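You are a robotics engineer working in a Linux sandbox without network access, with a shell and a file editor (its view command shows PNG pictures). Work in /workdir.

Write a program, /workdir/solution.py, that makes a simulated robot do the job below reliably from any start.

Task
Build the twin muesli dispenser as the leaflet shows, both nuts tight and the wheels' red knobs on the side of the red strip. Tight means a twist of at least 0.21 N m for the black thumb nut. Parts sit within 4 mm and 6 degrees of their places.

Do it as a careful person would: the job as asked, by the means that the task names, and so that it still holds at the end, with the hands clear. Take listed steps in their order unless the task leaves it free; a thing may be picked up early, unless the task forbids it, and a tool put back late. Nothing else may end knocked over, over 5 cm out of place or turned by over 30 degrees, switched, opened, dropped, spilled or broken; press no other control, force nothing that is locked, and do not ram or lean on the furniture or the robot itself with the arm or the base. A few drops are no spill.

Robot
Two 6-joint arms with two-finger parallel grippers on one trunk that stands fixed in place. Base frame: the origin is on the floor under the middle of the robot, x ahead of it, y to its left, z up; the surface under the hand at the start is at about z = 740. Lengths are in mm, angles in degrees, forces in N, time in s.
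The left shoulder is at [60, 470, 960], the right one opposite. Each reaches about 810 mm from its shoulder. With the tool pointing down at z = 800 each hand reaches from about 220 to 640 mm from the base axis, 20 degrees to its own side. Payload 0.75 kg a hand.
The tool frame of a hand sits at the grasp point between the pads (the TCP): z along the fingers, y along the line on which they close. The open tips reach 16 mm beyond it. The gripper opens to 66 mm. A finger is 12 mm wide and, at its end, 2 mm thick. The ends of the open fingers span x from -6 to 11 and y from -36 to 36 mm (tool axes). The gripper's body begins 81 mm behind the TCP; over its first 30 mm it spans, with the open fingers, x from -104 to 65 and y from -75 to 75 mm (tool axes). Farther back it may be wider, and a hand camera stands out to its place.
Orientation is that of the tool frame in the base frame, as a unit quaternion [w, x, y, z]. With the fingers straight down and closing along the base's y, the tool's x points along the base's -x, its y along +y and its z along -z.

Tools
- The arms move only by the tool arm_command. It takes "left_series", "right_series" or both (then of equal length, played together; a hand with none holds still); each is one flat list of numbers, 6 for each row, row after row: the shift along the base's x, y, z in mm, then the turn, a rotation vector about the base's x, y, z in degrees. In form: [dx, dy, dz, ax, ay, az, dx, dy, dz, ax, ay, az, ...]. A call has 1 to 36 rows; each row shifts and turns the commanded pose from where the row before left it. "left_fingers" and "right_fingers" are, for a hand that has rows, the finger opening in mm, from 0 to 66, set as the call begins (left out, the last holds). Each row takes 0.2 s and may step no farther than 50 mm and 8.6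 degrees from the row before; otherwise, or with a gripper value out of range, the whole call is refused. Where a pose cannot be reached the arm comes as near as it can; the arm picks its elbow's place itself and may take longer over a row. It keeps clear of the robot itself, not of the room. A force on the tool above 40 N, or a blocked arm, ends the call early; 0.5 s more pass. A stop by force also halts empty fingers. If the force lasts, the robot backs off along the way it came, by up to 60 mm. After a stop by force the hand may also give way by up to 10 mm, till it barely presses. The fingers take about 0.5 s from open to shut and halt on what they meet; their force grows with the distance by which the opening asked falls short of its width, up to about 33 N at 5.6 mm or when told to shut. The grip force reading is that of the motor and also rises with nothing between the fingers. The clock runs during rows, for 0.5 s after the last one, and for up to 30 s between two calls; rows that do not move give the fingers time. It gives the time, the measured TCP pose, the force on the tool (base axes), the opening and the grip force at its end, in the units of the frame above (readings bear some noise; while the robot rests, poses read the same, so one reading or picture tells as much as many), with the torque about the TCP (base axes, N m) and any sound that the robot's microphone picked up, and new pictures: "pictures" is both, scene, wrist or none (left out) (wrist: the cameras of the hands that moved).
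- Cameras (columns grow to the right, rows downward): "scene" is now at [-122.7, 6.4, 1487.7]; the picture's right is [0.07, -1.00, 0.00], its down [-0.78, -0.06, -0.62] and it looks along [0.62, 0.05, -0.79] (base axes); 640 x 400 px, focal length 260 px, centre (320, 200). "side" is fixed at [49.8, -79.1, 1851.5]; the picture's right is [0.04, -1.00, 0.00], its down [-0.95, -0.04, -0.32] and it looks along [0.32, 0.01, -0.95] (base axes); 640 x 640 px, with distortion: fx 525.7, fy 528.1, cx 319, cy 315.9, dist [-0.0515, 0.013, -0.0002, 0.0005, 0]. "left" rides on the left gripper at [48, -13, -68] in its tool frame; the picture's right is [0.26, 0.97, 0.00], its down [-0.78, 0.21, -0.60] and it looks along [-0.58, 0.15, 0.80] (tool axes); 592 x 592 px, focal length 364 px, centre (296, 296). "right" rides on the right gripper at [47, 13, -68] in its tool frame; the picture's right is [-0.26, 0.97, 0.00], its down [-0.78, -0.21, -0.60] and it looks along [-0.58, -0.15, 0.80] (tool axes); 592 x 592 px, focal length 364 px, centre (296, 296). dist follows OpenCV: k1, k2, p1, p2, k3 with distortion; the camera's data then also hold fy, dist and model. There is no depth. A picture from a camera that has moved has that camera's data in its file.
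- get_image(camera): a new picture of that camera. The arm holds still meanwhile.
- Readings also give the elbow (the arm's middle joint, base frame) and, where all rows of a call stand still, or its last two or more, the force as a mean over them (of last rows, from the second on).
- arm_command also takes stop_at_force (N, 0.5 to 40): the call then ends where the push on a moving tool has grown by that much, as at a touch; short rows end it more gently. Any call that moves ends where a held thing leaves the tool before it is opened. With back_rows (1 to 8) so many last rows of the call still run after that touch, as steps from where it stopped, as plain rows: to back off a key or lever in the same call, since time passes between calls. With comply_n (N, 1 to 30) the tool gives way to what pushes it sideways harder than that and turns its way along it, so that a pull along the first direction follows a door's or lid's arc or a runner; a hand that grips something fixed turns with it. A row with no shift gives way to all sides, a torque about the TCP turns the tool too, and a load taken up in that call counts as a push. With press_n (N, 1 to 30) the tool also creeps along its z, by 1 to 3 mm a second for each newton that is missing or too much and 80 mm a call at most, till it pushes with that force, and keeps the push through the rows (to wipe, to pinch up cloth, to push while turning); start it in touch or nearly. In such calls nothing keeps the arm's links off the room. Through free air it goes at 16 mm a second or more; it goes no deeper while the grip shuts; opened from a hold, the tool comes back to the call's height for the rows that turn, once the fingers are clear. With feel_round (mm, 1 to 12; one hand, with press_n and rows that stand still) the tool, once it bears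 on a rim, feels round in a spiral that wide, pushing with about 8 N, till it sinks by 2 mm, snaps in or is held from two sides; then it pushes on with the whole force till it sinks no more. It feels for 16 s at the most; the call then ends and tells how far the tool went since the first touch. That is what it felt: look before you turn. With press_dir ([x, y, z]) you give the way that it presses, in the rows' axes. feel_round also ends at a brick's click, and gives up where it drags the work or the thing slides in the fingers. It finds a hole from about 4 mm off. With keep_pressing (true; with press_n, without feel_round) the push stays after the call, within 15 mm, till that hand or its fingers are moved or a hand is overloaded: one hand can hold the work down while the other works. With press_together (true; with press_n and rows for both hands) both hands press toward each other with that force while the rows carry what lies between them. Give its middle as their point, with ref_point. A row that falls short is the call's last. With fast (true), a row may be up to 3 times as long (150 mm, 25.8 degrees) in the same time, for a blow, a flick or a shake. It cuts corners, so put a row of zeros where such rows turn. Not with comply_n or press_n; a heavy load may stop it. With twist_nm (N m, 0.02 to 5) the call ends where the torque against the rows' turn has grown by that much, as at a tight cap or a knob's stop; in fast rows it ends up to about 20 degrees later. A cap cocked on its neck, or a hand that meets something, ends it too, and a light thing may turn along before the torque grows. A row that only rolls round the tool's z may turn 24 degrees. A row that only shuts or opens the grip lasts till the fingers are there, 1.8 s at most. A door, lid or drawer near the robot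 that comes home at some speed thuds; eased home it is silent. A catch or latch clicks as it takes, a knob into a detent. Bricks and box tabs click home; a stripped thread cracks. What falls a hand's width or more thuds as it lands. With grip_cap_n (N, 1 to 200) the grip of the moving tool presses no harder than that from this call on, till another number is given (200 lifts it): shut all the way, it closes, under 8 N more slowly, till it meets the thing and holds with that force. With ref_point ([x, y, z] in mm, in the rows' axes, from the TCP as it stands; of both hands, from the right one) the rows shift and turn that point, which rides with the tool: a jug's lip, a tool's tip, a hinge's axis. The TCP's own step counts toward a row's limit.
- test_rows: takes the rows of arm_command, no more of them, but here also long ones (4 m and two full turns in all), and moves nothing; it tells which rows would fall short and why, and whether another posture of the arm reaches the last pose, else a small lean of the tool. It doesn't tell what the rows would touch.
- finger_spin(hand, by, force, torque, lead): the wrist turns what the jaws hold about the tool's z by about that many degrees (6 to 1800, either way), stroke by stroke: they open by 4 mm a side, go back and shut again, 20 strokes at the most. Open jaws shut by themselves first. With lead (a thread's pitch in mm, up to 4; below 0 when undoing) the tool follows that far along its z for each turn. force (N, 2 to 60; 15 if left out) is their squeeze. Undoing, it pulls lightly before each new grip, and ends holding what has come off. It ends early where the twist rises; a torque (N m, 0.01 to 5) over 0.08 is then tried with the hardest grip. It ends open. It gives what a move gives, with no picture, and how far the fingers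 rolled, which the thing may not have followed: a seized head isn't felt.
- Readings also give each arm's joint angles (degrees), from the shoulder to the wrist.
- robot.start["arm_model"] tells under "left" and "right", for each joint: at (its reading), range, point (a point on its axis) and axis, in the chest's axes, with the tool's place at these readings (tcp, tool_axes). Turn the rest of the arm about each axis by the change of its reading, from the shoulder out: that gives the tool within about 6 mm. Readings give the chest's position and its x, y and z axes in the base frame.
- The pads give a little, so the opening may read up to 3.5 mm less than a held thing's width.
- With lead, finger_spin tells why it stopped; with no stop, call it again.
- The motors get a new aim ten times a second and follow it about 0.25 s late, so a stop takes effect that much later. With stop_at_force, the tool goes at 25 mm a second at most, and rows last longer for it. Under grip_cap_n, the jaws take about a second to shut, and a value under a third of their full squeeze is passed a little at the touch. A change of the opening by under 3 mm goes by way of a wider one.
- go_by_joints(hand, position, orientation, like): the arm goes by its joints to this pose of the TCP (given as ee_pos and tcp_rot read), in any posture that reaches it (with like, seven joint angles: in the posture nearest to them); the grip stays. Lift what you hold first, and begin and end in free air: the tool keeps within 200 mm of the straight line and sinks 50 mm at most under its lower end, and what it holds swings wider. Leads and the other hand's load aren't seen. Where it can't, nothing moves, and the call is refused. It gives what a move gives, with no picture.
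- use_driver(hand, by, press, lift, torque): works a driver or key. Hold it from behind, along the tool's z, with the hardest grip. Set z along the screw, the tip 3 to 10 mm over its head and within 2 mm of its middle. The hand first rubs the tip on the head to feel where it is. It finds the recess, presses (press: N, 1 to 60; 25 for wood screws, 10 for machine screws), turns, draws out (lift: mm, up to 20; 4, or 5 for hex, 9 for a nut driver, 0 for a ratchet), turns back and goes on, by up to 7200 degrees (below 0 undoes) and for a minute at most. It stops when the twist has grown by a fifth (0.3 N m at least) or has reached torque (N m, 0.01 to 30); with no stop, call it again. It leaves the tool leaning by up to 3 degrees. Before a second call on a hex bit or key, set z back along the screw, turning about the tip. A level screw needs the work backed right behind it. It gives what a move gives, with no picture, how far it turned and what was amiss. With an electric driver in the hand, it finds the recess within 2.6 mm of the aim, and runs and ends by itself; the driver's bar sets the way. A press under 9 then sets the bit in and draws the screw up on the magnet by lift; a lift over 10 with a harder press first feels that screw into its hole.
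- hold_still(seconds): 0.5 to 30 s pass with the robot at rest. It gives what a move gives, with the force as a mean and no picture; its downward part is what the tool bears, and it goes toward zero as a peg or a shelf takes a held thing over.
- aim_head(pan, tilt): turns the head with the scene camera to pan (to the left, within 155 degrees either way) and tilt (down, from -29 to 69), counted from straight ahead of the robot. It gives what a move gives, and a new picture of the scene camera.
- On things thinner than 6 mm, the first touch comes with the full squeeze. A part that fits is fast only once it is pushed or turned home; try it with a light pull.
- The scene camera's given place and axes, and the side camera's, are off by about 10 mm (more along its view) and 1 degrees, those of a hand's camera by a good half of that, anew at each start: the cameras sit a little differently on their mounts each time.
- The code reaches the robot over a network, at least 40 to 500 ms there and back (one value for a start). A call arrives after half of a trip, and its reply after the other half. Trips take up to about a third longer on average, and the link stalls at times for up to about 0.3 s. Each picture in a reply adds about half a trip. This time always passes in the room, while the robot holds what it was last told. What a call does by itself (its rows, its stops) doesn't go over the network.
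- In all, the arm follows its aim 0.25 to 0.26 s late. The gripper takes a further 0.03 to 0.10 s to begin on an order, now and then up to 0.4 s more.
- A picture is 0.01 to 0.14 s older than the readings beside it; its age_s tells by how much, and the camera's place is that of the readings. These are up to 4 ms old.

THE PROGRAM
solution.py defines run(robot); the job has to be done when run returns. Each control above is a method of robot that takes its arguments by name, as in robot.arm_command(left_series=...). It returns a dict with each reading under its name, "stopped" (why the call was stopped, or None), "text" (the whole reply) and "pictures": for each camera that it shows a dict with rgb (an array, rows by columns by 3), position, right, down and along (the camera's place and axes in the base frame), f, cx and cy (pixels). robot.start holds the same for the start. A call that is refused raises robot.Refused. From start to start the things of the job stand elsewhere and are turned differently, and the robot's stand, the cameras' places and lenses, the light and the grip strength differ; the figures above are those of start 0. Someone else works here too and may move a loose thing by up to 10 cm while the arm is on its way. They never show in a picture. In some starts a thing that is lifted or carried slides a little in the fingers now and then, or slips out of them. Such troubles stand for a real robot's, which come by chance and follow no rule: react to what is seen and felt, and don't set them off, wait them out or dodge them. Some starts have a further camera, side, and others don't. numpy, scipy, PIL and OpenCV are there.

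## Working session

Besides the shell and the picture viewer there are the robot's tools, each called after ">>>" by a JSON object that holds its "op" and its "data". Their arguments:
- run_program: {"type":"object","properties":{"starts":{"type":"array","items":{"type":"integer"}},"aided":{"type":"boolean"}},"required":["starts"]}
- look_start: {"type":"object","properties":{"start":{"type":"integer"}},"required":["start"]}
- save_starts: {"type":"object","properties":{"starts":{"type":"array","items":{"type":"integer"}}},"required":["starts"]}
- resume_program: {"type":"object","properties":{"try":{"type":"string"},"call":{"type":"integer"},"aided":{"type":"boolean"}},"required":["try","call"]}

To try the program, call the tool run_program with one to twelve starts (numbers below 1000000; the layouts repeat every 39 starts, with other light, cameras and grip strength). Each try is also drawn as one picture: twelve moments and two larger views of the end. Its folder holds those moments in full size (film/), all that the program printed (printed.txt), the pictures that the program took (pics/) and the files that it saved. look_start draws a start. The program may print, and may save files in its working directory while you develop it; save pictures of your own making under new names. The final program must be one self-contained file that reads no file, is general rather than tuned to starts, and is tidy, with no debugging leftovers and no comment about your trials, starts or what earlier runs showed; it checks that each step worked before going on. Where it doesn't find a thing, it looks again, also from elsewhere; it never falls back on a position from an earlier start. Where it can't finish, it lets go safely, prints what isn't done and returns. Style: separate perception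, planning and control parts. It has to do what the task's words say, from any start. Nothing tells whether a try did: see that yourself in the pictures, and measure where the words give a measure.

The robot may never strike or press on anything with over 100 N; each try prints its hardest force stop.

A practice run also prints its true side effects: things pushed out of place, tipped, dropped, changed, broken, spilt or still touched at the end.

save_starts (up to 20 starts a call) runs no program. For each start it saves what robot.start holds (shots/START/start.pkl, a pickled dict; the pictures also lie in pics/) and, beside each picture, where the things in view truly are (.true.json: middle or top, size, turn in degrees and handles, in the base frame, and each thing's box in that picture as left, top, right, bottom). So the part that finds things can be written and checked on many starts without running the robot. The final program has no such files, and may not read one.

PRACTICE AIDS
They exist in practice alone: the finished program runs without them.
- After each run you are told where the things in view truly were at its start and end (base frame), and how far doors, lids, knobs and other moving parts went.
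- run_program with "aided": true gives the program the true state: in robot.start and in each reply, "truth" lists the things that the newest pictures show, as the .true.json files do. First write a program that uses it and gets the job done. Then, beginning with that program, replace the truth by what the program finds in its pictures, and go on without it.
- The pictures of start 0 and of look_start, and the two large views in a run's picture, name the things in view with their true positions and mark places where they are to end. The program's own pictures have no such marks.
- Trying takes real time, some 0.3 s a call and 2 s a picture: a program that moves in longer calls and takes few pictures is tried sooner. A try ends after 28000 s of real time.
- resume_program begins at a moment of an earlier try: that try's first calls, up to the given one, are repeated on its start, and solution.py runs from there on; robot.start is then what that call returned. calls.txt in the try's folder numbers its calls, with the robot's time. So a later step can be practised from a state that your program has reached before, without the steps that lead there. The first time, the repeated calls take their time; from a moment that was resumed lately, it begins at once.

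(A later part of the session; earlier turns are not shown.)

>>> {"op": "run_program", "data": {"starts": [0,1,2,3,6,10,18,22], "aided": true}}

```text
start 0: the program ran to its end; ended at 0 s after 0 calls; force stops 0; side effects: none; picture: runs/012_start0/film.png
truly, at the start (base frame, mm): dispenser base middle [411.0, -42.0, 801.0], turned -87.0 degrees; wooden yoke middle [271.0, -24.0, 745.0], turned -89.0 degrees; portion cup middle [283.0, 258.0, 761.0], turned -58.0 degrees; black pillar middle [576.0, -55.0, 780.0], turned 95.0 degrees; wheel chamber middle [370.0, 222.0, 777.0], turned -176.0 degrees; paddle wheel middle [560.0, 228.0, 758.0], turned 3.0 degrees; clear hopper middle [583.0, 366.0, 794.0], turned 18.0 degrees; hopper lid middle [302.0, 436.0, 756.0], turned -79.0 degrees; portion cup middle [305.0, -274.0, 761.0], turned -65.0 degrees; black pillar middle [461.0, -259.0, 780.0], turned 14.0 degrees; wheel chamber middle [541.0, -140.0, 777.0], turned -73.0 degrees; paddle wheel middle [333.0, -361.0, 758.0], turned -107.0 degrees; clear hopper middle [362.0, -461.0, 794.0], turned -92.0 degrees; hopper lid middle [495.0, -345.0, 756.0], turned -170.0 degrees; black thumb nut middle [568.0, 86.0, 748.0], turned 131.0 degrees; black thumb nut middle [591.0, -353.0, 748.0], turned 163.0 degrees
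truly, at the end (base frame, mm): dispenser base middle [411.0, -42.0, 801.0], turned -87.0 degrees; wooden yoke middle [271.0, -24.0, 745.0], turned -89.0 degrees; portion cup middle [283.0, 258.0, 761.0], turned -58.0 degrees; black pillar middle [576.0, -55.0, 780.0], turned 95.0 degrees; wheel chamber middle [370.0, 222.0, 777.0], turned -176.0 degrees; paddle wheel middle [560.0, 228.0, 758.0], turned 3.0 degrees; clear hopper middle [583.0, 366.0, 794.0], turned 18.0 degrees; hopper lid middle [302.0, 436.0, 756.0], turned -79.0 degrees; portion cup middle [305.0, -274.0, 761.0], turned -65.0 degrees; black pillar middle [461.0, -259.0, 780.0], turned 14.0 degrees; wheel chamber middle [541.0, -140.0, 777.0], turned -73.0 degrees; paddle wheel middle [333.0, -361.0, 758.0], turned -107.0 degrees; clear hopper middle [362.0, -461.0, 794.0], turned -92.0 degrees; hopper lid middle [495.0, -345.0, 756.0], turned -170.0 degrees; black thumb nut middle [568.0, 86.0, 748.0], turned 131.0 degrees; black thumb nut middle [591.0, -353.0, 748.0], turned 163.0 degrees
EXC AttributeError("Can't get local object '_run.<locals>.C'")
calls 0 sim 0 real 3 cpu 2

start 1: the program ran to its end; ended at 0 s after 0 calls; force stops 0; side effects: none; picture: runs/012_start1/film.png
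truly, at the start (base frame, mm): dispenser base middle [468.0, -55.0, 801.0], turned -90.0 degrees; wooden yoke middle [337.0, 34.0, 745.0], turned -97.0 degrees; portion cup middle [580.0, 47.0, 761.0], turned 100.0 degrees; black pillar middle [595.0, 245.0, 780.0], turned -70.0 degrees; wheel chamber middle [349.0, 428.0, 777.0], turned -84.0 degrees; paddle wheel middle [353.0, 297.0, 758.0], turned 167.0 degrees; clear hopper middle [651.0, 348.0, 794.0], turned 60.0 degrees; hopper lid middle [462.0, 201.0, 756.0], turned -5.0 degrees; portion cup middle [399.0, -265.0, 761.0], turned 88.0 degrees; black pillar middle [603.0, -556.0, 780.0], turned 151.0 degrees; wheel chamber middle [509.0, -271.0, 777.0], turned 132.0 degrees; paddle wheel middle [317.0, -372.0, 758.0], turned -62.0 degrees; clear hopper middle [570.0, -449.0, 794.0], turned 28.0 degrees; hopper lid middle [405.0, -548.0, 756.0], turned -168.0 degrees; black thumb nut middle [558.0, 161.0, 748.0], turned -171.0 degrees; black thumb nut middle [600.0, -93.0, 748.0], turned -57.0 degrees
truly, at the end (base frame, mm): dispenser base middle [468.0, -55.0, 801.0], turned -90.0 degrees; wooden yoke middle [337.0, 34.0, 745.0], turned -97.0 degrees; portion cup middle [580.0, 47.0, 761.0], turned 100.0 degrees; black pillar middle [595.0, 245.0, 780.0], turned -70.0 degrees; wheel chamber middle [349.0, 428.0, 777.0], turned -84.0 degrees; paddle wheel middle [353.0, 297.0, 758.0], turned 167.0 degrees; clear hopper middle [651.0, 348.0, 794.0], turned 60.0 degrees; hopper lid middle [462.0, 201.0, 756.0], turned -5.0 degrees; portion cup middle [399.0, -265.0, 761.0], turned 88.0 degrees; black pillar middle [603.0, -556.0, 780.0], turned 151.0 degrees; wheel chamber middle [509.0, -271.0, 777.0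], turned 132.0 degrees; paddle wheel middle [317.0, -372.0, 758.0], turned -62.0 degrees; clear hopper middle [570.0, -449.0, 794.0], turned 28.0 degrees; hopper lid middle [405.0, -548.0, 756.0], turned -168.0 degrees; black thumb nut middle [558.0, 161.0, 748.0], turned -171.0 degrees; black thumb nut middle [600.0, -93.0, 748.0], turned -57.0 degrees
EXC AttributeError("Can't get local object '_run.<locals>.C'")
calls 0 sim 0 real 2 cpu 2

start 2: the program ran to its end; ended at 0 s after 0 calls; force stops 0; side effects: none; picture: runs/012_start2/film.png
truly, at the start (base frame, mm): dispenser base middle [419.0, -29.0, 801.0], turned -91.0 degrees; wooden yoke middle [276.0, 1.0, 745.0], turned -82.0 degrees; portion cup middle [535.0, 85.0, 761.0], turned -18.0 degrees; black pillar middle [395.0, 498.0, 780.0], turned -94.0 degrees; wheel chamber middle [507.0, 208.0, 777.0], turned 117.0 degrees; paddle wheel middle [326.0, 238.0, 758.0], turned -2.0 degrees; clear hopper middle [462.0, 364.0, 794.0], turned 111.0 degrees; hopper lid middle [321.0, 360.0, 756.0], turned 48.0 degrees; portion cup middle [562.0, -180.0, 761.0], turned 130.0 degrees; black pillar middle [516.0, -75.0, 780.0], turned -67.0 degrees; wheel chamber middle [332.0, -247.0, 777.0], turned -166.0 degrees; paddle wheel middle [340.0, -322.0, 758.0], turned -97.0 degrees; clear hopper middle [558.0, -437.0, 794.0], turned -7.0 degrees; hopper lid middle [366.0, -469.0, 756.0], turned 76.0 degrees; black thumb nut middle [402.0, 198.0, 748.0], turned -38.0 degrees; black thumb nut middle [533.0, -8.0, 748.0], turned -22.0 degrees
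truly, at the end (base frame, mm): dispenser base middle [419.0, -29.0, 801.0], turned -91.0 degrees; wooden yoke middle [276.0, 1.0, 745.0], turned -82.0 degrees; portion cup middle [535.0, 85.0, 761.0], turned -18.0 degrees; black pillar middle [395.0, 498.0, 780.0], turned -94.0 degrees; wheel chamber middle [507.0, 208.0, 777.0], turned 117.0 degrees; paddle wheel middle [326.0, 238.0, 758.0], turned -2.0 degrees; clear hopper middle [462.0, 364.0, 794.0], turned 111.0 degrees; hopper lid middle [321.0, 360.0, 756.0], turned 48.0 degrees; portion cup middle [562.0, -180.0, 761.0], turned 130.0 degrees; black pillar middle [516.0, -75.0, 780.0], turned -67.0 degrees; wheel chamber middle [332.0, -247.0, 777.0], turned -166.0 degrees; paddle wheel middle [340.0, -322.0, 758.0], turned -97.0 degrees; clear hopper middle [558.0, -437.0, 794.0], turned -7.0 degrees; hopper lid middle [366.0, -469.0, 756.0], turned 76.0 degrees; black thumb nut middle [402.0, 198.0, 748.0], turned -38.0 degrees; black thumb nut middle [533.0, -8.0, 748.0], turned -22.0 degrees
EXC AttributeError("Can't get local object '_run.<locals>.C'")
calls 0 sim 0 real 2 cpu 2

start 3: the program ran to its end; ended at 0 s after 0 calls; force stops 0; side effects: none; picture: runs/012_start3/film.png
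truly, at the start (base frame, mm): dispenser base middle [464.0, -55.0, 801.0], turned -92.0 degrees; wooden yoke middle [336.0, -66.0, 745.0], turned -85.0 degrees; portion cup middle [592.0, -78.0, 761.0], turned 90.0 degrees; black pillar middle [463.0, 450.0, 780.0], turned -109.0 degrees; wheel chamber middle [585.0, 132.0, 777.0], turned -139.0 degrees; paddle wheel middle [325.0, 155.0, 758.0], turned 153.0 degrees; clear hopper middle [714.0, 269.0, 794.0], turned 74.0 degrees; hopper lid middle [377.0, 278.0, 756.0], turned -22.0 degrees; portion cup middle [409.0, -449.0, 761.0], turned 82.0 degrees; black pillar middle [487.0, -496.0, 780.0], turned 164.0 degrees; wheel chamber middle [450.0, -288.0, 777.0], turned 69.0 degrees; paddle wheel middle [592.0, -279.0, 758.0], turned 122.0 degrees; clear hopper middle [578.0, -446.0, 794.0], turned -13.0 degrees; hopper lid middle [539.0, -585.0, 756.0], turned 61.0 degrees; black thumb nut middle [472.0, 156.0, 748.0], turned -110.0 degrees; black thumb nut middle [394.0, -366.0, 748.0], turned 114.0 degrees
truly, at the end (base frame, mm): dispenser base middle [464.0, -55.0, 801.0], turned -92.0 degrees; wooden yoke middle [336.0, -66.0, 745.0], turned -85.0 degrees; portion cup middle [592.0, -78.0, 761.0], turned 90.0 degrees; black pillar middle [463.0, 450.0, 780.0], turned -109.0 degrees; wheel chamber middle [585.0, 132.0, 777.0], turned -139.0 degrees; paddle wheel middle [325.0, 155.0, 758.0], turned 153.0 degrees; clear hopper middle [714.0, 269.0, 794.0], turned 74.0 degrees; hopper lid middle [377.0, 278.0, 756.0], turned -22.0 degrees; portion cup middle [409.0, -449.0, 761.0], turned 82.0 degrees; black pillar middle [487.0, -496.0, 780.0], turned 164.0 degrees; wheel chamber middle [450.0, -288.0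, 777.0], turned 69.0 degrees; paddle wheel middle [592.0, -279.0, 758.0], turned 122.0 degrees; clear hopper middle [578.0, -446.0, 794.0], turned -13.0 degrees; hopper lid middle [539.0, -585.0, 756.0], turned 61.0 degrees; black thumb nut middle [472.0, 156.0, 748.0], turned -110.0 degrees; black thumb nut middle [394.0, -366.0, 748.0], turned 114.0 degrees
EXC AttributeError("Can't get local object '_run.<locals>.C'")
calls 0 sim 0 real 2 cpu 2

start 6: the program ran to its end; ended at 0 s after 0 calls; force stops 0; side effects: none; picture: runs/012_start6/film.png
truly, at the start (base frame, mm): dispenser base middle [474.0, 55.0, 801.0], turned -83.0 degrees; wooden yoke middle [323.0, 46.0, 745.0], turned -91.0 degrees; portion cup middle [318.0, 277.0, 761.0], turned -60.0 degrees; black pillar middle [616.0, 59.0, 780.0], turned -166.0 degrees; wheel chamber middle [524.0, 296.0, 777.0], turned -98.0 degrees; paddle wheel middle [364.0, 393.0, 758.0], turned 108.0 degrees; clear hopper middle [667.0, 344.0, 794.0], turned -147.0 degrees; hopper lid middle [466.0, 537.0, 756.0], turned 121.0 degrees; portion cup middle [488.0, -191.0, 761.0], turned -71.0 degrees; black pillar middle [598.0, -298.0, 780.0], turned 170.0 degrees; wheel chamber middle [709.0, -335.0, 777.0], turned 104.0 degrees; paddle wheel middle [333.0, -178.0, 758.0], turned -152.0 degrees; clear hopper middle [588.0, -221.0, 794.0], turned 4.0 degrees; hopper lid middle [419.0, -307.0, 756.0], turned 9.0 degrees; black thumb nut middle [553.0, 428.0, 748.0], turned 5.0 degrees; black thumb nut middle [410.0, -223.0, 748.0], turned 114.0 degrees
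truly, at the end (base frame, mm): dispenser base middle [474.0, 55.0, 801.0], turned -83.0 degrees; wooden yoke middle [323.0, 46.0, 745.0], turned -91.0 degrees; portion cup middle [318.0, 277.0, 761.0], turned -60.0 degrees; black pillar middle [616.0, 59.0, 780.0], turned -166.0 degrees; wheel chamber middle [524.0, 296.0, 777.0], turned -98.0 degrees; paddle wheel middle [364.0, 393.0, 758.0], turned 108.0 degrees; clear hopper middle [667.0, 344.0, 794.0], turned -147.0 degrees; hopper lid middle [466.0, 537.0, 756.0], turned 121.0 degrees; portion cup middle [488.0, -191.0, 761.0], turned -71.0 degrees; black pillar middle [598.0, -298.0, 780.0], turned 170.0 degrees; wheel chamber middle [709.0, -335.0, 777.0], turned 104.0 degrees; paddle wheel middle [333.0, -178.0, 758.0], turned -152.0 degrees; clear hopper middle [588.0, -221.0, 794.0], turned 4.0 degrees; hopper lid middle [419.0, -307.0, 756.0], turned 9.0 degrees; black thumb nut middle [553.0, 428.0, 748.0], turned 5.0 degrees; black thumb nut middle [410.0, -223.0, 748.0], turned 114.0 degrees
EXC AttributeError("Can't get local object '_run.<locals>.C'")
calls 0 sim 0 real 3 cpu 2

start 10: the program ran to its end; ended at 0 s after 0 calls; force stops 0; side effects: none; picture: runs/012_start10/film.png
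truly, at the start (base frame, mm): dispenser base middle [519.0, -77.0, 801.0], turned 120.0 degrees; wooden yoke middle [348.0, -70.0, 745.0], turned -90.0 degrees; portion cup middle [499.0, 146.0, 761.0], turned -144.0 degrees; black pillar middle [285.0, 71.0, 780.0], turned 85.0 degrees; wheel chamber middle [592.0, 150.0, 777.0], turned -2.0 degrees; paddle wheel middle [396.0, 161.0, 758.0], turned 55.0 degrees; clear hopper middle [650.0, 371.0, 794.0], turned 169.0 degrees; hopper lid middle [439.0, 332.0, 756.0], turned -88.0 degrees; portion cup middle [433.0, -299.0, 761.0], turned -81.0 degrees; black pillar middle [516.0, -277.0, 780.0], turned -92.0 degrees; wheel chamber middle [527.0, -361.0, 777.0], turned 46.0 degrees; paddle wheel middle [572.0, -492.0, 758.0], turned -123.0 degrees; clear hopper middle [703.0, -369.0, 794.0], turned -139.0 degrees; hopper lid middle [323.0, -466.0, 756.0], turned -77.0 degrees; black thumb nut middle [301.0, 209.0, 748.0], turned 133.0 degrees; black thumb nut middle [327.0, -337.0, 748.0], turned -149.0 degrees
truly, at the end (base frame, mm): dispenser base middle [519.0, -77.0, 801.0], turned 120.0 degrees; wooden yoke middle [348.0, -70.0, 745.0], turned -90.0 degrees; portion cup middle [499.0, 146.0, 761.0], turned -144.0 degrees; black pillar middle [285.0, 71.0, 780.0], turned 85.0 degrees; wheel chamber middle [592.0, 150.0, 777.0], turned -2.0 degrees; paddle wheel middle [396.0, 161.0, 758.0], turned 55.0 degrees; clear hopper middle [650.0, 371.0, 794.0], turned 169.0 degrees; hopper lid middle [439.0, 332.0, 756.0], turned -88.0 degrees; portion cup middle [433.0, -299.0, 761.0], turned -81.0 degrees; black pillar middle [516.0, -277.0, 780.0], turned -92.0 degrees; wheel chamber middle [527.0, -361.0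, 777.0], turned 46.0 degrees; paddle wheel middle [572.0, -492.0, 758.0], turned -123.0 degrees; clear hopper middle [703.0, -369.0, 794.0], turned -139.0 degrees; hopper lid middle [323.0, -466.0, 756.0], turned -77.0 degrees; black thumb nut middle [301.0, 209.0, 748.0], turned 133.0 degrees; black thumb nut middle [327.0, -337.0, 748.0], turned -149.0 degrees
EXC AttributeError("Can't get local object '_run.<locals>.C'")
calls 0 sim 0 real 3 cpu 2

start 18: the program ran to its end; ended at 0 s after 0 calls; force stops 0; side effects: none; picture: runs/012_start18/film.png
truly, at the start (base frame, mm): dispenser base middle [509.0, 138.0, 801.0], turned -88.0 degrees; wooden yoke middle [367.0, 101.0, 745.0], turned -86.0 degrees; portion cup middle [634.0, 498.0, 761.0], turned 102.0 degrees; black pillar middle [688.0, 327.0, 780.0], turned -37.0 degrees; wheel chamber middle [547.0, 418.0, 777.0], turned 159.0 degrees; paddle wheel middle [467.0, 422.0, 758.0], turned 6.0 degrees; clear hopper middle [648.0, 182.0, 794.0], turned 76.0 degrees; hopper lid middle [415.0, 573.0, 756.0], turned 25.0 degrees; portion cup middle [665.0, -63.0, 761.0], turned -110.0 degrees; black pillar middle [649.0, -143.0, 780.0], turned -101.0 degrees; wheel chamber middle [561.0, -150.0, 777.0], turned 8.0 degrees; paddle wheel middle [388.0, -250.0, 758.0], turned -57.0 degrees; clear hopper middle [539.0, -348.0, 794.0], turned 12.0 degrees; hopper lid middle [419.0, -389.0, 756.0], turned 91.0 degrees; black thumb nut middle [618.0, 66.0, 748.0], turned -179.0 degrees; black thumb nut middle [580.0, -219.0, 748.0], turned -64.0 degrees
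truly, at the end (base frame, mm): dispenser base middle [509.0, 138.0, 801.0], turned -88.0 degrees; wooden yoke middle [367.0, 101.0, 745.0], turned -86.0 degrees; portion cup middle [634.0, 498.0, 761.0], turned 102.0 degrees; black pillar middle [688.0, 327.0, 780.0], turned -37.0 degrees; wheel chamber middle [547.0, 418.0, 777.0], turned 159.0 degrees; paddle wheel middle [467.0, 422.0, 758.0], turned 6.0 degrees; clear hopper middle [648.0, 182.0, 794.0], turned 76.0 degrees; hopper lid middle [415.0, 573.0, 756.0], turned 25.0 degrees; portion cup middle [665.0, -63.0, 761.0], turned -110.0 degrees; black pillar middle [649.0, -143.0, 780.0], turned -101.0 degrees; wheel chamber middle [561.0, -150.0, 777.0], turned 8.0 degrees; paddle wheel middle [388.0, -250.0, 758.0], turned -57.0 degrees; clear hopper middle [539.0, -348.0, 794.0], turned 12.0 degrees; hopper lid middle [419.0, -389.0, 756.0], turned 91.0 degrees; black thumb nut middle [618.0, 66.0, 748.0], turned -179.0 degrees; black thumb nut middle [580.0, -219.0, 748.0], turned -64.0 degrees
EXC AttributeError("Can't get local object '_run.<locals>.C'")
calls 0 sim 0 real 3 cpu 2

start 22: the program ran to its end; ended at 0 s after 0 calls; force stops 0; side effects: none; picture: runs/012_start22/film.png
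truly, at the start (base frame, mm): dispenser base middle [417.0, -35.0, 801.0], turned -88.0 degrees; wooden yoke middle [302.0, -32.0, 745.0], turned -92.0 degrees; portion cup middle [386.0, 200.0, 761.0], turned -30.0 degrees; black pillar middle [315.0, 388.0, 780.0], turned -90.0 degrees; wheel chamber middle [402.0, 303.0, 777.0], turned 21.0 degrees; paddle wheel middle [549.0, 445.0, 758.0], turned 66.0 degrees; clear hopper middle [536.0, 321.0, 794.0], turned -59.0 degrees; hopper lid middle [419.0, 488.0, 756.0], turned 53.0 degrees; portion cup middle [313.0, -293.0, 761.0], turned -56.0 degrees; black pillar middle [554.0, -16.0, 780.0], turned 92.0 degrees; wheel chamber middle [556.0, -144.0, 777.0], turned 17.0 degrees; paddle wheel middle [591.0, -493.0, 758.0], turned -144.0 degrees; clear hopper middle [560.0, -249.0, 794.0], turned 18.0 degrees; hopper lid middle [350.0, -508.0, 756.0], turned 74.0 degrees; black thumb nut middle [547.0, 33.0, 748.0], turned 139.0 degrees; black thumb nut middle [456.0, -287.0, 748.0], turned -166.0 degrees
truly, at the end (base frame, mm): dispenser base middle [417.0, -35.0, 801.0], turned -88.0 degrees; wooden yoke middle [302.0, -32.0, 745.0], turned -92.0 degrees; portion cup middle [386.0, 200.0, 761.0], turned -30.0 degrees; black pillar middle [315.0, 388.0, 780.0], turned -90.0 degrees; wheel chamber middle [402.0, 303.0, 777.0], turned 21.0 degrees; paddle wheel middle [549.0, 445.0, 758.0], turned 66.0 degrees; clear hopper middle [536.0, 321.0, 794.0], turned -59.0 degrees; hopper lid middle [419.0, 488.0, 756.0], turned 53.0 degrees; portion cup middle [313.0, -293.0, 761.0], turned -56.0 degrees; black pillar middle [554.0, -16.0, 780.0], turned 92.0 degrees; wheel chamber middle [556.0, -144.0, 777.0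], turned 17.0 degrees; paddle wheel middle [591.0, -493.0, 758.0], turned -144.0 degrees; clear hopper middle [560.0, -249.0, 794.0], turned 18.0 degrees; hopper lid middle [350.0, -508.0, 756.0], turned 74.0 degrees; black thumb nut middle [547.0, 33.0, 748.0], turned 139.0 degrees; black thumb nut middle [456.0, -287.0, 748.0], turned -166.0 degrees
EXC AttributeError("Can't get local object '_run.<locals>.C'")
calls 0 sim 0 real 3 cpu 2
```

```bash
cd /workdir && ls && wc -l src/*.py dev/*.py && cat tmp/mock1.txt | tail -60
```

```text
dev
ex
pics
runs
shots
solution.py
src
src_009
start0
tmp
    23 src/00_head.py
    96 src/10_geometry.py
   142 src/20_shape.py
   168 src/25_parts.py
    37 src/27_kinds.py
   267 src/30_edges.py
   168 src/32_survey.py
    65 src/35_linkage.py
   185 src/40_belief.py
   210 src/45_world.py
   153 src/50_grips.py
   322 src/55_planner.py
   199 src/60_arm.py
   164 src/65_skills.py
   229 src/70_job.py
     2 dev/build.py
    60 dev/bundle.py
    64 dev/calib.py
    42 dev/errm.py
    25 dev/fing.py
    47 dev/fing2.py
    29 dev/fric.py
   145 dev/hooks.py
  2428 dev/lib.py
     7 dev/mk_leaf.py
    67 dev/parts_param.py
    26 dev/t_col.py
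    59 dev/t_ekf.py
    10 dev/t_leaf.py
    72 dev/t_mock.py
    49 dev/t_plan.py
    22 dev/t_scene.py
    25 dev/t_survey.py
    27 dev/t_why.py
    12 dev/t_world.py
    18 dev/util.py
    36 dev/x_servo.py
  5700 total
 1 calls 530 sim 1177 cpu 27 s0/288 s0/288 
     The dispenser is built.
 2 calls 532 sim 1180 cpu 40 s0/288 s0/288 
     The dispenser is built.
 3 calls 528 sim 1165 cpu 31 s0/288 s0/288 
     The dispenser is built.
 5 calls 568 sim 1243 cpu 42 Rcha s0/288 s8/168 
     The dispenser is built.
```

```bash
cd /workdir && cat src/70_job.py src/65_skills.py
```

```text
# ---------------------------------------------------------------------------
# The job
# ---------------------------------------------------------------------------

SWEEP = [np.array([x, y, TABLE]) for x, y in ((480, 400), (330, 380), (300, 130), (560, 130), (560, -130),
                                             (300, -130), (330, -380), (480, -400), (620, -430), (620, 430))]


class Job:
    def __init__(self, robot):
        self.robot = robot
        self.world = World(robot.start)
        self.agenda, self.planner = Agenda(self.world), Planner(self.world)
        self.arms = {hand: Arm(robot, self.world, hand) for hand in self.world.hands}
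        self.setbacks, self.settled = collections.Counter(), set()

    def run(self):
        while max(self.setbacks.values(), default=0) < 8:
            try:
                self.clear_hands()
                self.find_parts()
                self.assemble()
                break
            except Setback as setback:
                print(f"Setback: {setback}.")
                self.setbacks[len(self.agenda.undone())] += 1
        self.finish()

    def assemble(self):
        self.prepare()
        for place in self.agenda.undone():
            if not place.filled():
                self.install(place)
            if not place.done():
                self.fasten(place)

    def finish(self):
        try:
            self.clear_hands()
        except Setback as setback:
            print(f"Setback: {setback}.")
        undone = self.agenda.undone()
        print("Not done: " + ", ".join(map(str, undone)) + "." if undone else "The dispenser is built.")

    # Moving about

    def travel(self, arm, joints, opening=None, picture=False):
        hand = arm.hand
        route = self.planner.route(hand, joints, hand.opening if opening is None else max(opening, hand.opening))
        if route is None:
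            raise Setback(f"there is no free way for the {hand.name} arm")
        arm.synchronise()
        arm.follow(route, 30 if arm.grip else 40, opening, picture)

    def withdraw(self, arm):
        """Gets a hand clear of things: with a load upwards, else backwards."""
        for _ in range(6):
            if self.planner.gap(arm.hand) >= (3 if arm.grip else 11):
                break
            arm.line((lifted if arm.grip else backed)(arm.hand.placement(), 25), 8, picture=False)

    def park(self, arm):
        joints = arm.linkage.joints(pose(arm.linkage.shoulder * (0, 1.06, 0) + (330, 0, 1080), DOWN))
        if np.abs(joints - arm.hand.joints).max() > 4:
            self.travel(arm, joints, 66)

    def engage(self, hand):
        """The arm of this hand, with the other one out of its way."""
        for other, arm in self.arms.items():
            if other is not hand:
                self.park(arm)
        return self.arms[hand]

    def clear_hands(self):
        """Leaves both hands empty and parked."""
        for hand, arm in self.arms.items():
            load = self.world.load(hand)
            if load and arm.holds():
                self.withdraw(arm)
                stop = self.planner.aside(hand, arm.grip)
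                if stop is None:
                    raise Setback(f"there is no place to put the {load.kind.name} down")
                self.deliver(arm, *stop)
            elif load:
                load.lose()
            if arm.grip:
                arm.let_go()
            self.withdraw(arm)
        for arm in self.arms.values():
            self.park(arm)

    # Finding the parts

    def glimpse(self):
        try:
            reply = self.robot.aim_head(pan=0, tilt=48)
        except self.robot.Refused as refusal:
            raise Setback(f"the head does not turn ({refusal})") from None
        self.world.read(reply)
        self.world.glimpse(reply["pictures"]["scene"])

    def inspect(self, spot, tried, hands=None, focus=()):
        """Looks at a spot with a hand's camera, from a direction not yet tried. Gives the things seen."""
        options = [(*self.planner.viewpoint(hand, spot, tried), hand) for hand in hands or self.world.hands]
        _, joints, direction, hand = min(options, key=lambda option: option[0])
        tried.append(UP if joints is None else direction)
        if joints is None:
            return set()
        arm = self.engage(hand)
        self.travel(arm, joints, 66, picture=True)
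        return arm.look(*focus)

    def find_parts(self):
        """Looks with the head, then with the hands: at the base, at each unsure thing, and all over the mat."""
        world, tried = self.world, collections.defaultdict(list)
        if world.unsure():
            self.glimpse()
        if not world.base.located:
            raise Setback("the base is not in sight")
        world.jostle(2)
        for hand in world.hands:
            towards = unit((hand.linkage.shoulder - world.base.centre()) * (1, 1, 0))
            self.inspect(world.base.placement()[:3, 3] + 60 * towards, [], [hand])
        sweep = list(SWEEP)
        while missing := [thing for thing in world.unsure() if thing.kind is not LEAFLET]:
            leads = [thing for thing in missing if (thing.located or thing.lost) and len(tried[thing]) < 3]
            if leads:
                thing = min(leads, key=lambda thing: thing.centre()[1])
                self.inspect(np.r_[thing.centre()[:2], TABLE + 20], tried[thing])
            elif sweep:
                self.inspect(sweep.pop(), [])
            else:
                break
        world.extent += [thing.centre() for thing in world.things if thing.located]

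    # Fitting the parts

    def prepare(self):
        """Moves parts that would later be hard to fit, or that are in the way, to better places on the table."""
        while move := self.planner.preparation(self.agenda, self.settled):
            self.bring(*move)
            self.settled.add(move[0])

    def install(self, place):
        thing, goal = self.agenda.part_for(place), self.agenda.goal(place)
        if thing is None:
            raise Setback(f"no loose {place.step.kind.name} is in sight")
        target = self.planner.site(thing, goal)
        if not transfer(self.planner.site(thing), target):
            stop = self.planner.relay(thing, target)
            if stop:
                self.bring(thing, stop)
        self.agenda.fill(place, thing)
        self.bring(thing, goal)

    def bring(self, thing, goal):
        arm, plan = self.approach(thing, goal)
        pick(arm, thing, plan.grip)
        self.withdraw(arm)
        self.deliver(arm, goal, plan.turn)

    def approach(self, thing, goal):
        """Goes to hover over a part, and plans anew if it is not where it was thought to be."""
        for _ in range(4):
            plan = transfer(self.planner.site(thing), self.planner.site(thing, goal))
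            if plan is None:
                self.settled.clear()
                raise Setback(f"there is no way to take the {thing.kind.name} to its place")
            thing.relabel(thing.kind.twins[plan.twin])
            arm, tool = self.engage(plan.hand), thing.placement() @ plan.grip.tool
            self.travel(arm, arm.hand.joints_for(backed(tool, HOVER)), plan.grip.opening, picture=True)
            if thing not in arm.look(thing):
                thing.lose()
                raise Setback(f"the {thing.kind.name} is not where it was")
            change = step_between(tool, thing.placement() @ plan.grip.tool)
            if np.linalg.norm(change[:3]) < 8 and np.linalg.norm(change[3:]) < 6:
                return arm, plan
        raise Setback(f"the {thing.kind.name} does not stay in its place")

    def deliver(self, arm, goal, turn):
        """Carries the load to its goal, leaves it there and checks that it sits."""
        thing = self.world.load(arm.hand)
        for _ in range(2):
            slip = step_between(pose(PAD), thing.local @ arm.grip.tool @ pose(PAD))
            if np.abs(slip).max() > 5:
                arm.grip = replace(arm.grip, tool=inverse(thing.local))
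                cost, turn = self.planner.best_turn(arm.hand, arm.grip, goal)
                if cost == np.inf:
                    raise Setback(f"the {thing.kind.name} has slid too far in the fingers")
            insertion = Insertion(arm, goal, turn)
            tool = insertion.aim(goal.entry() + ABOVE)
            if np.abs(step_between(arm.hand.placement(), tool)).max() > 10:
                self.travel(arm, arm.hand.joints_for(tool), picture=True)
                insertion.look()
        if not insertion.run() and thing not in self.inspect(thing.centre(), [], focus=[thing]):
            thing.lose()
            raise Setback(f"the {thing.kind.name} is not where it was put")
        self.confirm(thing, goal)

    def confirm(self, thing, goal):
        """Checks that a part sits at its goal; from then on, that helps to tell where it is."""
        wanted = min((goal.placement() @ turn for turn in goal.turns),
                     key=lambda wanted: np.abs(wanted - thing.placement())[:3, :3].sum())
        if thing.parent:
            wanted = inverse(thing.parent.placement()) @ wanted
        error = step_between(wanted, thing.local)
        spreads = np.array(goal.step.spreads() if goal.step else (30, 30, 0.2, 0.2, 0.2, 30))
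        if np.any(np.abs(error) > spreads + (1.8, 1.8, 1.8, 3, 3, 3)):
            thing.attach(None)
            raise Setback(f"the {thing.kind.name} does not sit right")
        thing.settle(wanted, spreads)

    def fasten(self, place):
        nut = place.part
        nut.reset(pose((place.offset, 0, nut.local[2, 3])), (0.2, 0.2, 1.0, 0.1, 0.1, 0), self.world.base)
        stroke = self.planner.stroke(nut)
        if stroke is None:
            raise Setback("there is no way to turn the nut")
        arm, hover = self.engage(stroke.hand), backed(nut.placement() @ stroke.grip.tool, HOVER / 2)
        self.travel(arm, arm.hand.joints_for(hover), stroke.grip.opening, picture=True)
        if nut not in arm.look(nut):
            nut.lose()
            raise Setback("the nut is not on its rod")
        tighten(arm, nut, stroke)
        place.tight = True


def run(robot):
    Job(robot).run()
# ---------------------------------------------------------------------------
# Control: gripping, inserting and tightening, guided by the hand's camera
# ---------------------------------------------------------------------------

TIGHT = 0.30


def close_in(arm, thing, grip, distances=(HOVER / 2, 0, 0, 0)):
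    """Brings the open fingers round a thing."""
    misses = 0
    for distance in distances:
        arm.line(backed(thing.placement() @ grip.tool, distance), 8)
        misses = 0 if thing in arm.look(thing) else misses + 1
        if not thing.sure or misses > 1:
            raise Setback(f"the {thing.kind.name} is no longer where it was")
        if distance == 0 and pad_error(arm.hand, thing, grip) < 1.3:
            break


def pad_error(hand, thing, grip):
    return np.linalg.norm(carry(thing.placement() @ grip.tool, PAD) - carry(hand.placement(), PAD))


def pick(arm, thing, grip):
    close_in(arm, thing, grip)
    arm.shut(grip)
    thing.support = 0.0
    thing.attach(arm.hand)
    thing.loosen((0.7, 0.7, 0.7, 1.5, 2.0, 1.5), pose(PAD))
    arm.servo.loosen(0.1)
    arm.line(lifted(arm.hand.placement(), LIFT), 8)
    if thing not in arm.look():
        raise Setback(f"the {thing.kind.name} is not seen in the hand")


class Insertion:
    """Lowers a hand's load to its goal."""

    def __init__(self, arm, goal, turn):
        self.arm, self.goal, self.turn = arm, goal, goal.turns[turn]
        self.thing, self.drop = arm.world.load(arm.hand), arm.grip.drop if goal.step else 0.0

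    def target(self):
        return self.goal.placement() @ self.turn

    def aim(self, height):
        """The tool's pose at which the load is so high over its goal."""
        return lifted(self.target(), height) @ inverse(self.thing.local)

    def height(self):
        return self.thing.placement()[2, 3] - self.target()[2, 3]

    def misfit(self):
        """How far sideways the load's guiding points are from their places."""
        guides = self.goal.step.guides
        gaps = carry(self.thing.placement(), guides) - carry(self.target(), guides)
        return np.linalg.norm(gaps[:, :2], axis=1).max()

    def look(self):
        self.arm.look(self.goal.support, self.arm.world.base)

    def hover(self):
        entry = self.goal.entry()
        for gap in 7.0, 5.0, 5.0, 4.5:
            self.arm.line(self.aim(entry + gap), 5)
            self.look()
            if self.misfit() < 0.7 + 0.3 * self.goal.step.play and self.height() < entry + 9:
                break

    def press(self, height, pace, radius=0.0):
        """Goes down to a height, and there feels round in a spiral of this radius."""
        aim, shares = self.aim(height), np.linspace(0, 1, 21)[1:] if radius else []
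        spiral = [shifted(aim, about(2, 900 * share) @ (radius * min(1.5 * share, 1), 0, 0)) for share in shares]
        self.arm.follow(self.arm.postures([aim]), pace, picture=not radius, free=False)
        if radius:
            self.arm.follow(self.arm.postures(spiral + [aim]), 1.0, picture=True, free=False)
        self.arm.world.jostle(0.3 + 0.3 * radius)
        self.look()

    def insert(self):
        entry, end = self.goal.entry(), self.drop or -2.5
        for attempt in range(8):
            radius = min(0.6 * attempt + 0.6, 3.0) * (attempt > 0)
            if self.height() > entry - 3:
                self.hover()
                self.press(max(entry - 7, end), 2.5, radius)
                radius = 0.0
            if self.drop + 1.2 < self.height() <= entry - 3:
                self.press(end - 0.5 * attempt, 6, radius / 2)
            if self.height() <= self.drop + 1.2:
                return
        raise Setback(f"the {self.thing.kind.name} does not go in")

    def set_down(self):
        self.arm.line(self.aim(5), 6)
        self.look()
        for depth in 1.5, 3.0, 4.5:
            self.press(-depth, 3)
            if self.height() < 1.0:
                break

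    def run(self):
        """Sets the load in or down, lets go and backs off."""
        arm, thing, step = self.arm, self.thing, self.goal.step
        if step:
            self.insert()
        else:
            self.set_down()
        arm.let_go()
        thing.attach(arm.world.base if step else None)
        thing.local[2, 3] -= self.drop
        if thing.kind is WHEEL:
            thing.loosen((0.7, 1.0, 1.0, 1, 12, 1), thing.local)
        else:
            thing.relabel(inverse(self.turn))
            thing.loosen((0.7, 0.7, 1.0, 1, 1, 1))
        arm.servo.loosen(0.1)
        arm.line(backed(arm.hand.placement(), HOVER), 10)
        return thing in arm.look(thing)


def turn_nut(arm, nut, stroke):
    """Makes one stroke with shut fingers. Gives how far it turned the nut, and whether that is tight."""
    turned = 0.0
    for _ in range(14):
        pace = 7.0 if nut.local[2, 3] - NUT_SEAT > 1.5 else 2.0
        angle, before = min(stroke.angle - turned, 36 * pace), heading(arm.hand.seen_from(nut)[0][:, 1])
        stopped = arm.screw(nut.placement(), angle, pace, max(TIGHT - max(arm.twist(), 0), 0.08))
        done = (before - heading(arm.hand.seen_from(nut)[0][:, 1]) + 30) % 360 - 30
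        turned += done
        nut.local[2, 3] = max(nut.local[2, 3] - THREAD_PITCH * done / 360, NUT_SEAT)
        nut.loosen((0.02, 0.02, 0.1 + done / 1000, 0.02, 0.02, 0))
        arm.world.jostle(0.4)
        arm.look(nut)
        if arm.twist() > 0.7 * TIGHT and arm.twist(4) > 0.93 * TIGHT and nut.local[2, 3] - NUT_SEAT < 1.5:
            return turned, True
        if turned > stroke.angle - 6 or not arm.holds():
            break
    return turned, False


def tighten(arm, nut, stroke):
    """Runs a nut down its rod, stroke by stroke, till it is tight."""
    grip, total = stroke.grip, 0.0
    close_in(arm, nut, grip)
    for _ in range(150):
        arm.shut(grip)
        arm.world.jostle(0.4)
        arm.look(nut)
        turned, tight = turn_nut(arm, nut, stroke)
        arm.let_go()
        total += max(turned, 20)
        if tight or total > 2 * 360 * THREAD_LENGTH / THREAD_PITCH:
            break
        path = arm.arc(nut.placement(), turned)[:-1] + [nut.placement() @ grip.tool]
        arm.follow(arm.postures(path), 21, picture=True)
        arm.look(nut)
        if pad_error(arm.hand, nut, grip) > 1.5:
            close_in(arm, nut, grip, (0, 0, 0))
    arm.line(backed(arm.hand.placement(), HOVER / 2), 8, picture=False)
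    if not tight:
        raise Setback("the nut does not get tight")
```

```bash
cd /workdir && cat dev/hooks.py dev/mk.sh dev/resume.sh tmp/few.py
```

```text
# ===== development hooks =====
import pickle, time, traceback, builtins, os, re, io, zlib, base64
np.set_printoptions(linewidth=200, suppress=True, precision=1)
_F = None; _TRUTH = {}
_S = dict(t=0, n=0, truth=[], k=0)
def log(*a):
    builtins.print('[%d %.0fs]' % (_S['n'], _S['t']), *a, file=_F, flush=True)
def print(*a):
    log('PRINT', *a); builtins.print('[%d]' % _S['n'], *a)
_NAMES = {'dispenser base': BASE, 'wooden yoke': YOKE, 'portion cup': CUP, 'black pillar': PILLAR, 'wheel chamber': CHAMBER, 'paddle wheel': WHEEL, 'clear hopper': HOPPER, 'hopper lid': LID, 'black thumb nut': NUT}
class Proxy:
    def __init__(s, robot): s._r = robot; s.start = robot.start; s.Refused = robot.Refused
    def __getattr__(s, name):
        f = getattr(s._r, name)
        def g(**kw):
            _S['n'] += 1
            try: r = f(**kw)
            except Exception as e:
                log('REFUSED', name, e); raise
            _S['t'] = r.get('time', _S['t']); _S['r'] = r
            if r.get('pictures') and 'truth' in r: _S['truth'] = r['truth']; _TRUTH[_S['n']] = r['truth']
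            extra = [l for l in r['text'].split('\n') if not re.match(r'(left_|right_|time:|chest|head pan|truth|(left|right) joints allow)', l) and l.strip()]
            if extra or r.get('stopped'): log('TEXT', name, ' / '.join(extra)[:400], '| stopped:', r.get('stopped'))
            if any('heard' in l for l in extra): builtins.print('[%d]' % _S['n'], [l for l in extra if 'heard' in l])
            return r
        return g
def _ids():
    ids = {('kind', k.name): k for k in KINDS}; ids.update({('shape', k.name): k.shape for k in KINDS})
    ids.update({('step', i): s for i, s in enumerate(STEPS)})
    ids.update({('class', n): c for n, c in globals().items() if isinstance(c, type) and c.__module__ == Kind.__module__})
    return ids
def _dump(job):
    ids = {id(v): k for k, v in _ids().items()}; ids[id(job.robot)] = ('robot',)
    for a in job.arms.values(): ids[id(a.reply)] = ('reply',)
    for a in job.arms.values():
        if a.picture is not None: ids[id(a.picture)] = ('none',)
    class P(pickle.Pickler):
        def persistent_id(s, o): return ids.get(id(o))
    b = io.BytesIO(); P(b).dump(job); open('state%03d.bin' % _S['n'], 'wb').write(zlib.compress(b.getvalue()))
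def _load(data, robot):
    ids = _ids(); ids.update({('robot',): robot, ('reply',): robot and robot.start, ('none',): None})
    class U(pickle.Unpickler):
        def persistent_load(s, k): return ids[k]
    return U(io.BytesIO(zlib.decompress(data))).load()
def _overlay(W, hand, picture, things, name):
    view = W.view(picture, hand.camera); im = picture['rgb'][..., ::-1].copy()
    for t in things:
        T = t.seen_from(hand.camera)[0]; o = Outline(view, t.shape, T, W.around(t, hand.camera))
        if len(o) < 3: continue
        o.search(T, 3); w = o.misfit(T, 1.2)[1] / o.weights
        for p, k in zip(view.project(carry(T, o.points)), w): cv2.circle(im, tuple(np.rint(p * 4).astype(int)), 3, (0, 255, 0) if k > .3 else (0, 0, 255), -1, cv2.LINE_AA, 2)
    cv2.imwrite(name, im, [cv2.IMWRITE_JPEG_QUALITY, 85])
_correct = Belief.correct
def correct(self, node, camera, s):
    if isinstance(node, Thing) and s.edges: _S.setdefault('c', []).append('%s%s %.2f/%d/%.0f' % ('*' if node.held() else '', node.kind.name[:3], s.support, s.edges, s.surprise))
    return _correct(self, node, camera, s)
Belief.correct = correct
_wider = World.sight_wider
def sight_wider(self, view, camera, thing, sighting, *a):
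    r = _wider(self, view, camera, thing, sighting, *a)
    if r is not sighting: _S.setdefault('c', []).append('WIDE(%.2f)' % (sighting.support if sighting else 0))
    return r
World.sight_wider = sight_wider
_look = World.look
def look(self, hand, picture, *a, **kw):
    _S['c'] = []; t0 = time.process_time(); seen = _look(self, hand, picture, *a, **kw); load = self.load(hand); txt = ''
    if load:
        g = _S.get('goal')
        if g is not None and np.linalg.norm((g() - load.placement())[:2, 3]) < 15: txt += ' off%s' % step_between(g(), load.placement())
        if _S.get('grip') is not None: txt += ' inhand%s' % step_between(pose(PAD), load.local @ _S['grip'].tool @ pose(PAD))
    elif _S.get('thing') is not None and _S.get('grip') is not None:
        th = _S['thing']
        if th.parent is None or th.kind is NUT: txt += ' togo%s' % step_between(hand.placement() @ pose(PAD), th.placement() @ _S['grip'].tool @ pose(PAD))
        if th.kind is NUT and th.parent is self.base: txt += ' h %.2f base %s' % (th.local[2, 3] - NUT_SEAT, np.r_[self.base.local[:2, 3], heading(self.base.local[:, 0])])
    log(' look', hand.name[0], ' '.join(_S['c']), txt, 'F%s' % np.array(_S['r'][hand.name + '_wrist_force']).round(), 'op', hand.opening, 'unsure %s' % [t.kind.name for t in self.unsure()] if self.unsure() else '', '%.1fs' % (time.process_time() - t0))
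    _overlay(self, hand, picture, set(seen) | ({load} if load else set()) | {t for t in (a[0] if a else ()) if t is not None and t.located}, 'o%03d.jpg' % _S['n'])
    return seen
World.look = look
_glimpse = World.glimpse
def glimpse(self, picture):
    un = self.unsure(); _glimpse(self, picture)
    log('GLIMPSE', ['%s %s %.0f' % (t.kind.name, t.centre().round(), lean(t.local)) if t.located else t.kind.name + ' NONE' for t in un])
    if len(un) < 6: log('  TRUE', [(t['name'], t['centre'], t['yaw'], t['tilt']) for t in _S['truth'] if _NAMES.get(t['name']) in [u.kind for u in un]])
World.glimpse = glimpse
_pick = pick
def pick(arm, thing, grip):
    _S.update(thing=thing, grip=grip, goal=None); T = grip.tool
    log('PICK', thing.kind.name, arm.hand.name, thing.centre(), 'lean %.0f' % lean(thing.placement()), 'tilt %.0f' % (180 - lean(thing.placement() @ T)), 'drop', grip.drop, 'q', arm.hand.joints)
    return _pick(arm, thing, grip)
_init = Insertion.__init__
def init(self, arm, goal, turn):
    _init(self, arm, goal, turn); _S.update(goal=self.target)
Insertion.__init__ = init
_press = Insertion.press
def press(self, height, pace, radius=0.0):
    _press(self, height, pace, radius); log('  PRESS', self.thing.kind.name, 'to %.1f r %.1f -> h %.1f' % (height, radius, self.height()))
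Insertion.press = press
_confirm = Job.confirm
def confirm(self, thing, goal):
    log('PLACED', thing.kind.name, 'table' if goal.step is None else '', step_between(goal.placement(), thing.placement())); _S.update(thing=None, goal=None)
    return _confirm(self, thing, goal)
Job.confirm = confirm
_tighten = tighten
def tighten(arm, nut, stroke):
    _S.update(thing=nut, grip=stroke.grip, goal=None); log('TIGHTEN', arm.hand.name, 'tilt %.0f' % (180 - lean(stroke.grip.tool)), 'angle', stroke.angle, 'q', arm.hand.joints)
    _tighten(arm, nut, stroke); _S.update(thing=None)
_screw = Arm.screw
def screw(self, axis, angle, pace, twist):
    q = self.hand.joints; r = _screw(self, axis, angle, pace, twist)
    log('  SCREW %.0f pace %.1f limit %.2f -> roll %.1f twist %.2f' % (angle, pace, twist, self.hand.joints[5] - q[5], self.twist()), 'T %.2f %.2f %.2f' % tuple(self.reply[self.hand.name + '_ft_torque']))
    return r
Arm.screw = screw
_twist = Arm.twist
def twist(self, readings=1):
    r = _twist(self, readings)
    if readings > 1: log('  TWIST %.3f' % r); builtins.print('[%d] twist %.2f' % (_S['n'], r))
    return r
Arm.twist = twist
def _dumping(name):
    f = getattr(Job, name)
    def g(self, *a):
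        log('STATE', name, *map(str, a)); _dump(self); return f(self, *a)
    setattr(Job, name, g)
for _n in 'install', 'fasten', 'clear_hands': _dumping(_n)
_prep = Planner.preparation
def preparation(self, agenda, settled):
    t0 = time.process_time(); r = _prep(self, agenda, settled)
    log('PREPARE', r and (r[0].kind.name, r[0].centre(), r[1].local[:3, 3]), '%.0fs' % (time.process_time() - t0)); return r
Planner.preparation = preparation
_learn = Servo.learn
_SERVO = []
def learn(self, errors, ways):
    _SERVO.append((_S['n'], self.linkage.senses[0], errors, ways, self.learned.copy())); return _learn(self, errors, ways)
Servo.learn = learn
_run = run
def run(robot):
    global _F
    _F = open('log.txt', 'w'); t0 = time.time()
    try: _run(Proxy(robot))
    except Exception as e:
        log('EXC', traceback.format_exc()); builtins.print('EXC', repr(e))
    pickle.dump(_SERVO, open('servo.pkl', 'wb')); pickle.dump(_TRUTH, open('truth.pkl', 'wb'))
    builtins.print('calls', _S['n'], 'sim %.0f real %.0f cpu %.0f' % (_S['t'], time.time() - t0, time.process_time()))
#!/bin/bash
# builds solution.py with development hooks (extra files given as arguments are appended)
cd /workdir && python dev/build.py && cat dev/lib.py dev/hooks.py "$@" > solution.py && python -c "import solution"
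#!/bin/bash
# resume.sh RUN CALL [extra.py]: builds solution.py that goes on from the saved state
cd /workdir; python - "$1" "$2" > tmp/resume.py <<'PY'
import sys,base64
d=open('/workdir/runs/%s/state%03d.bin'%(sys.argv[1],int(sys.argv[2])),'rb').read()
print('\n_STATE = %r\ndef _job(robot):\n    _S["n"] = %s; _S["r"] = robot.start\n    return _load(base64.b64decode(_STATE), robot)\ndef _run(robot):\n    _job(robot).run()\n'%(base64.b64encode(d).decode(),sys.argv[2]))
PY
shift; shift; dev/mk.sh tmp/resume.py "$@"

def _run(robot):
    job = Job(robot); job.setbacks = collections.Counter()
    class C(collections.Counter):
        def __missing__(s, k): return 5
    job.setbacks = C(); job.run()
```

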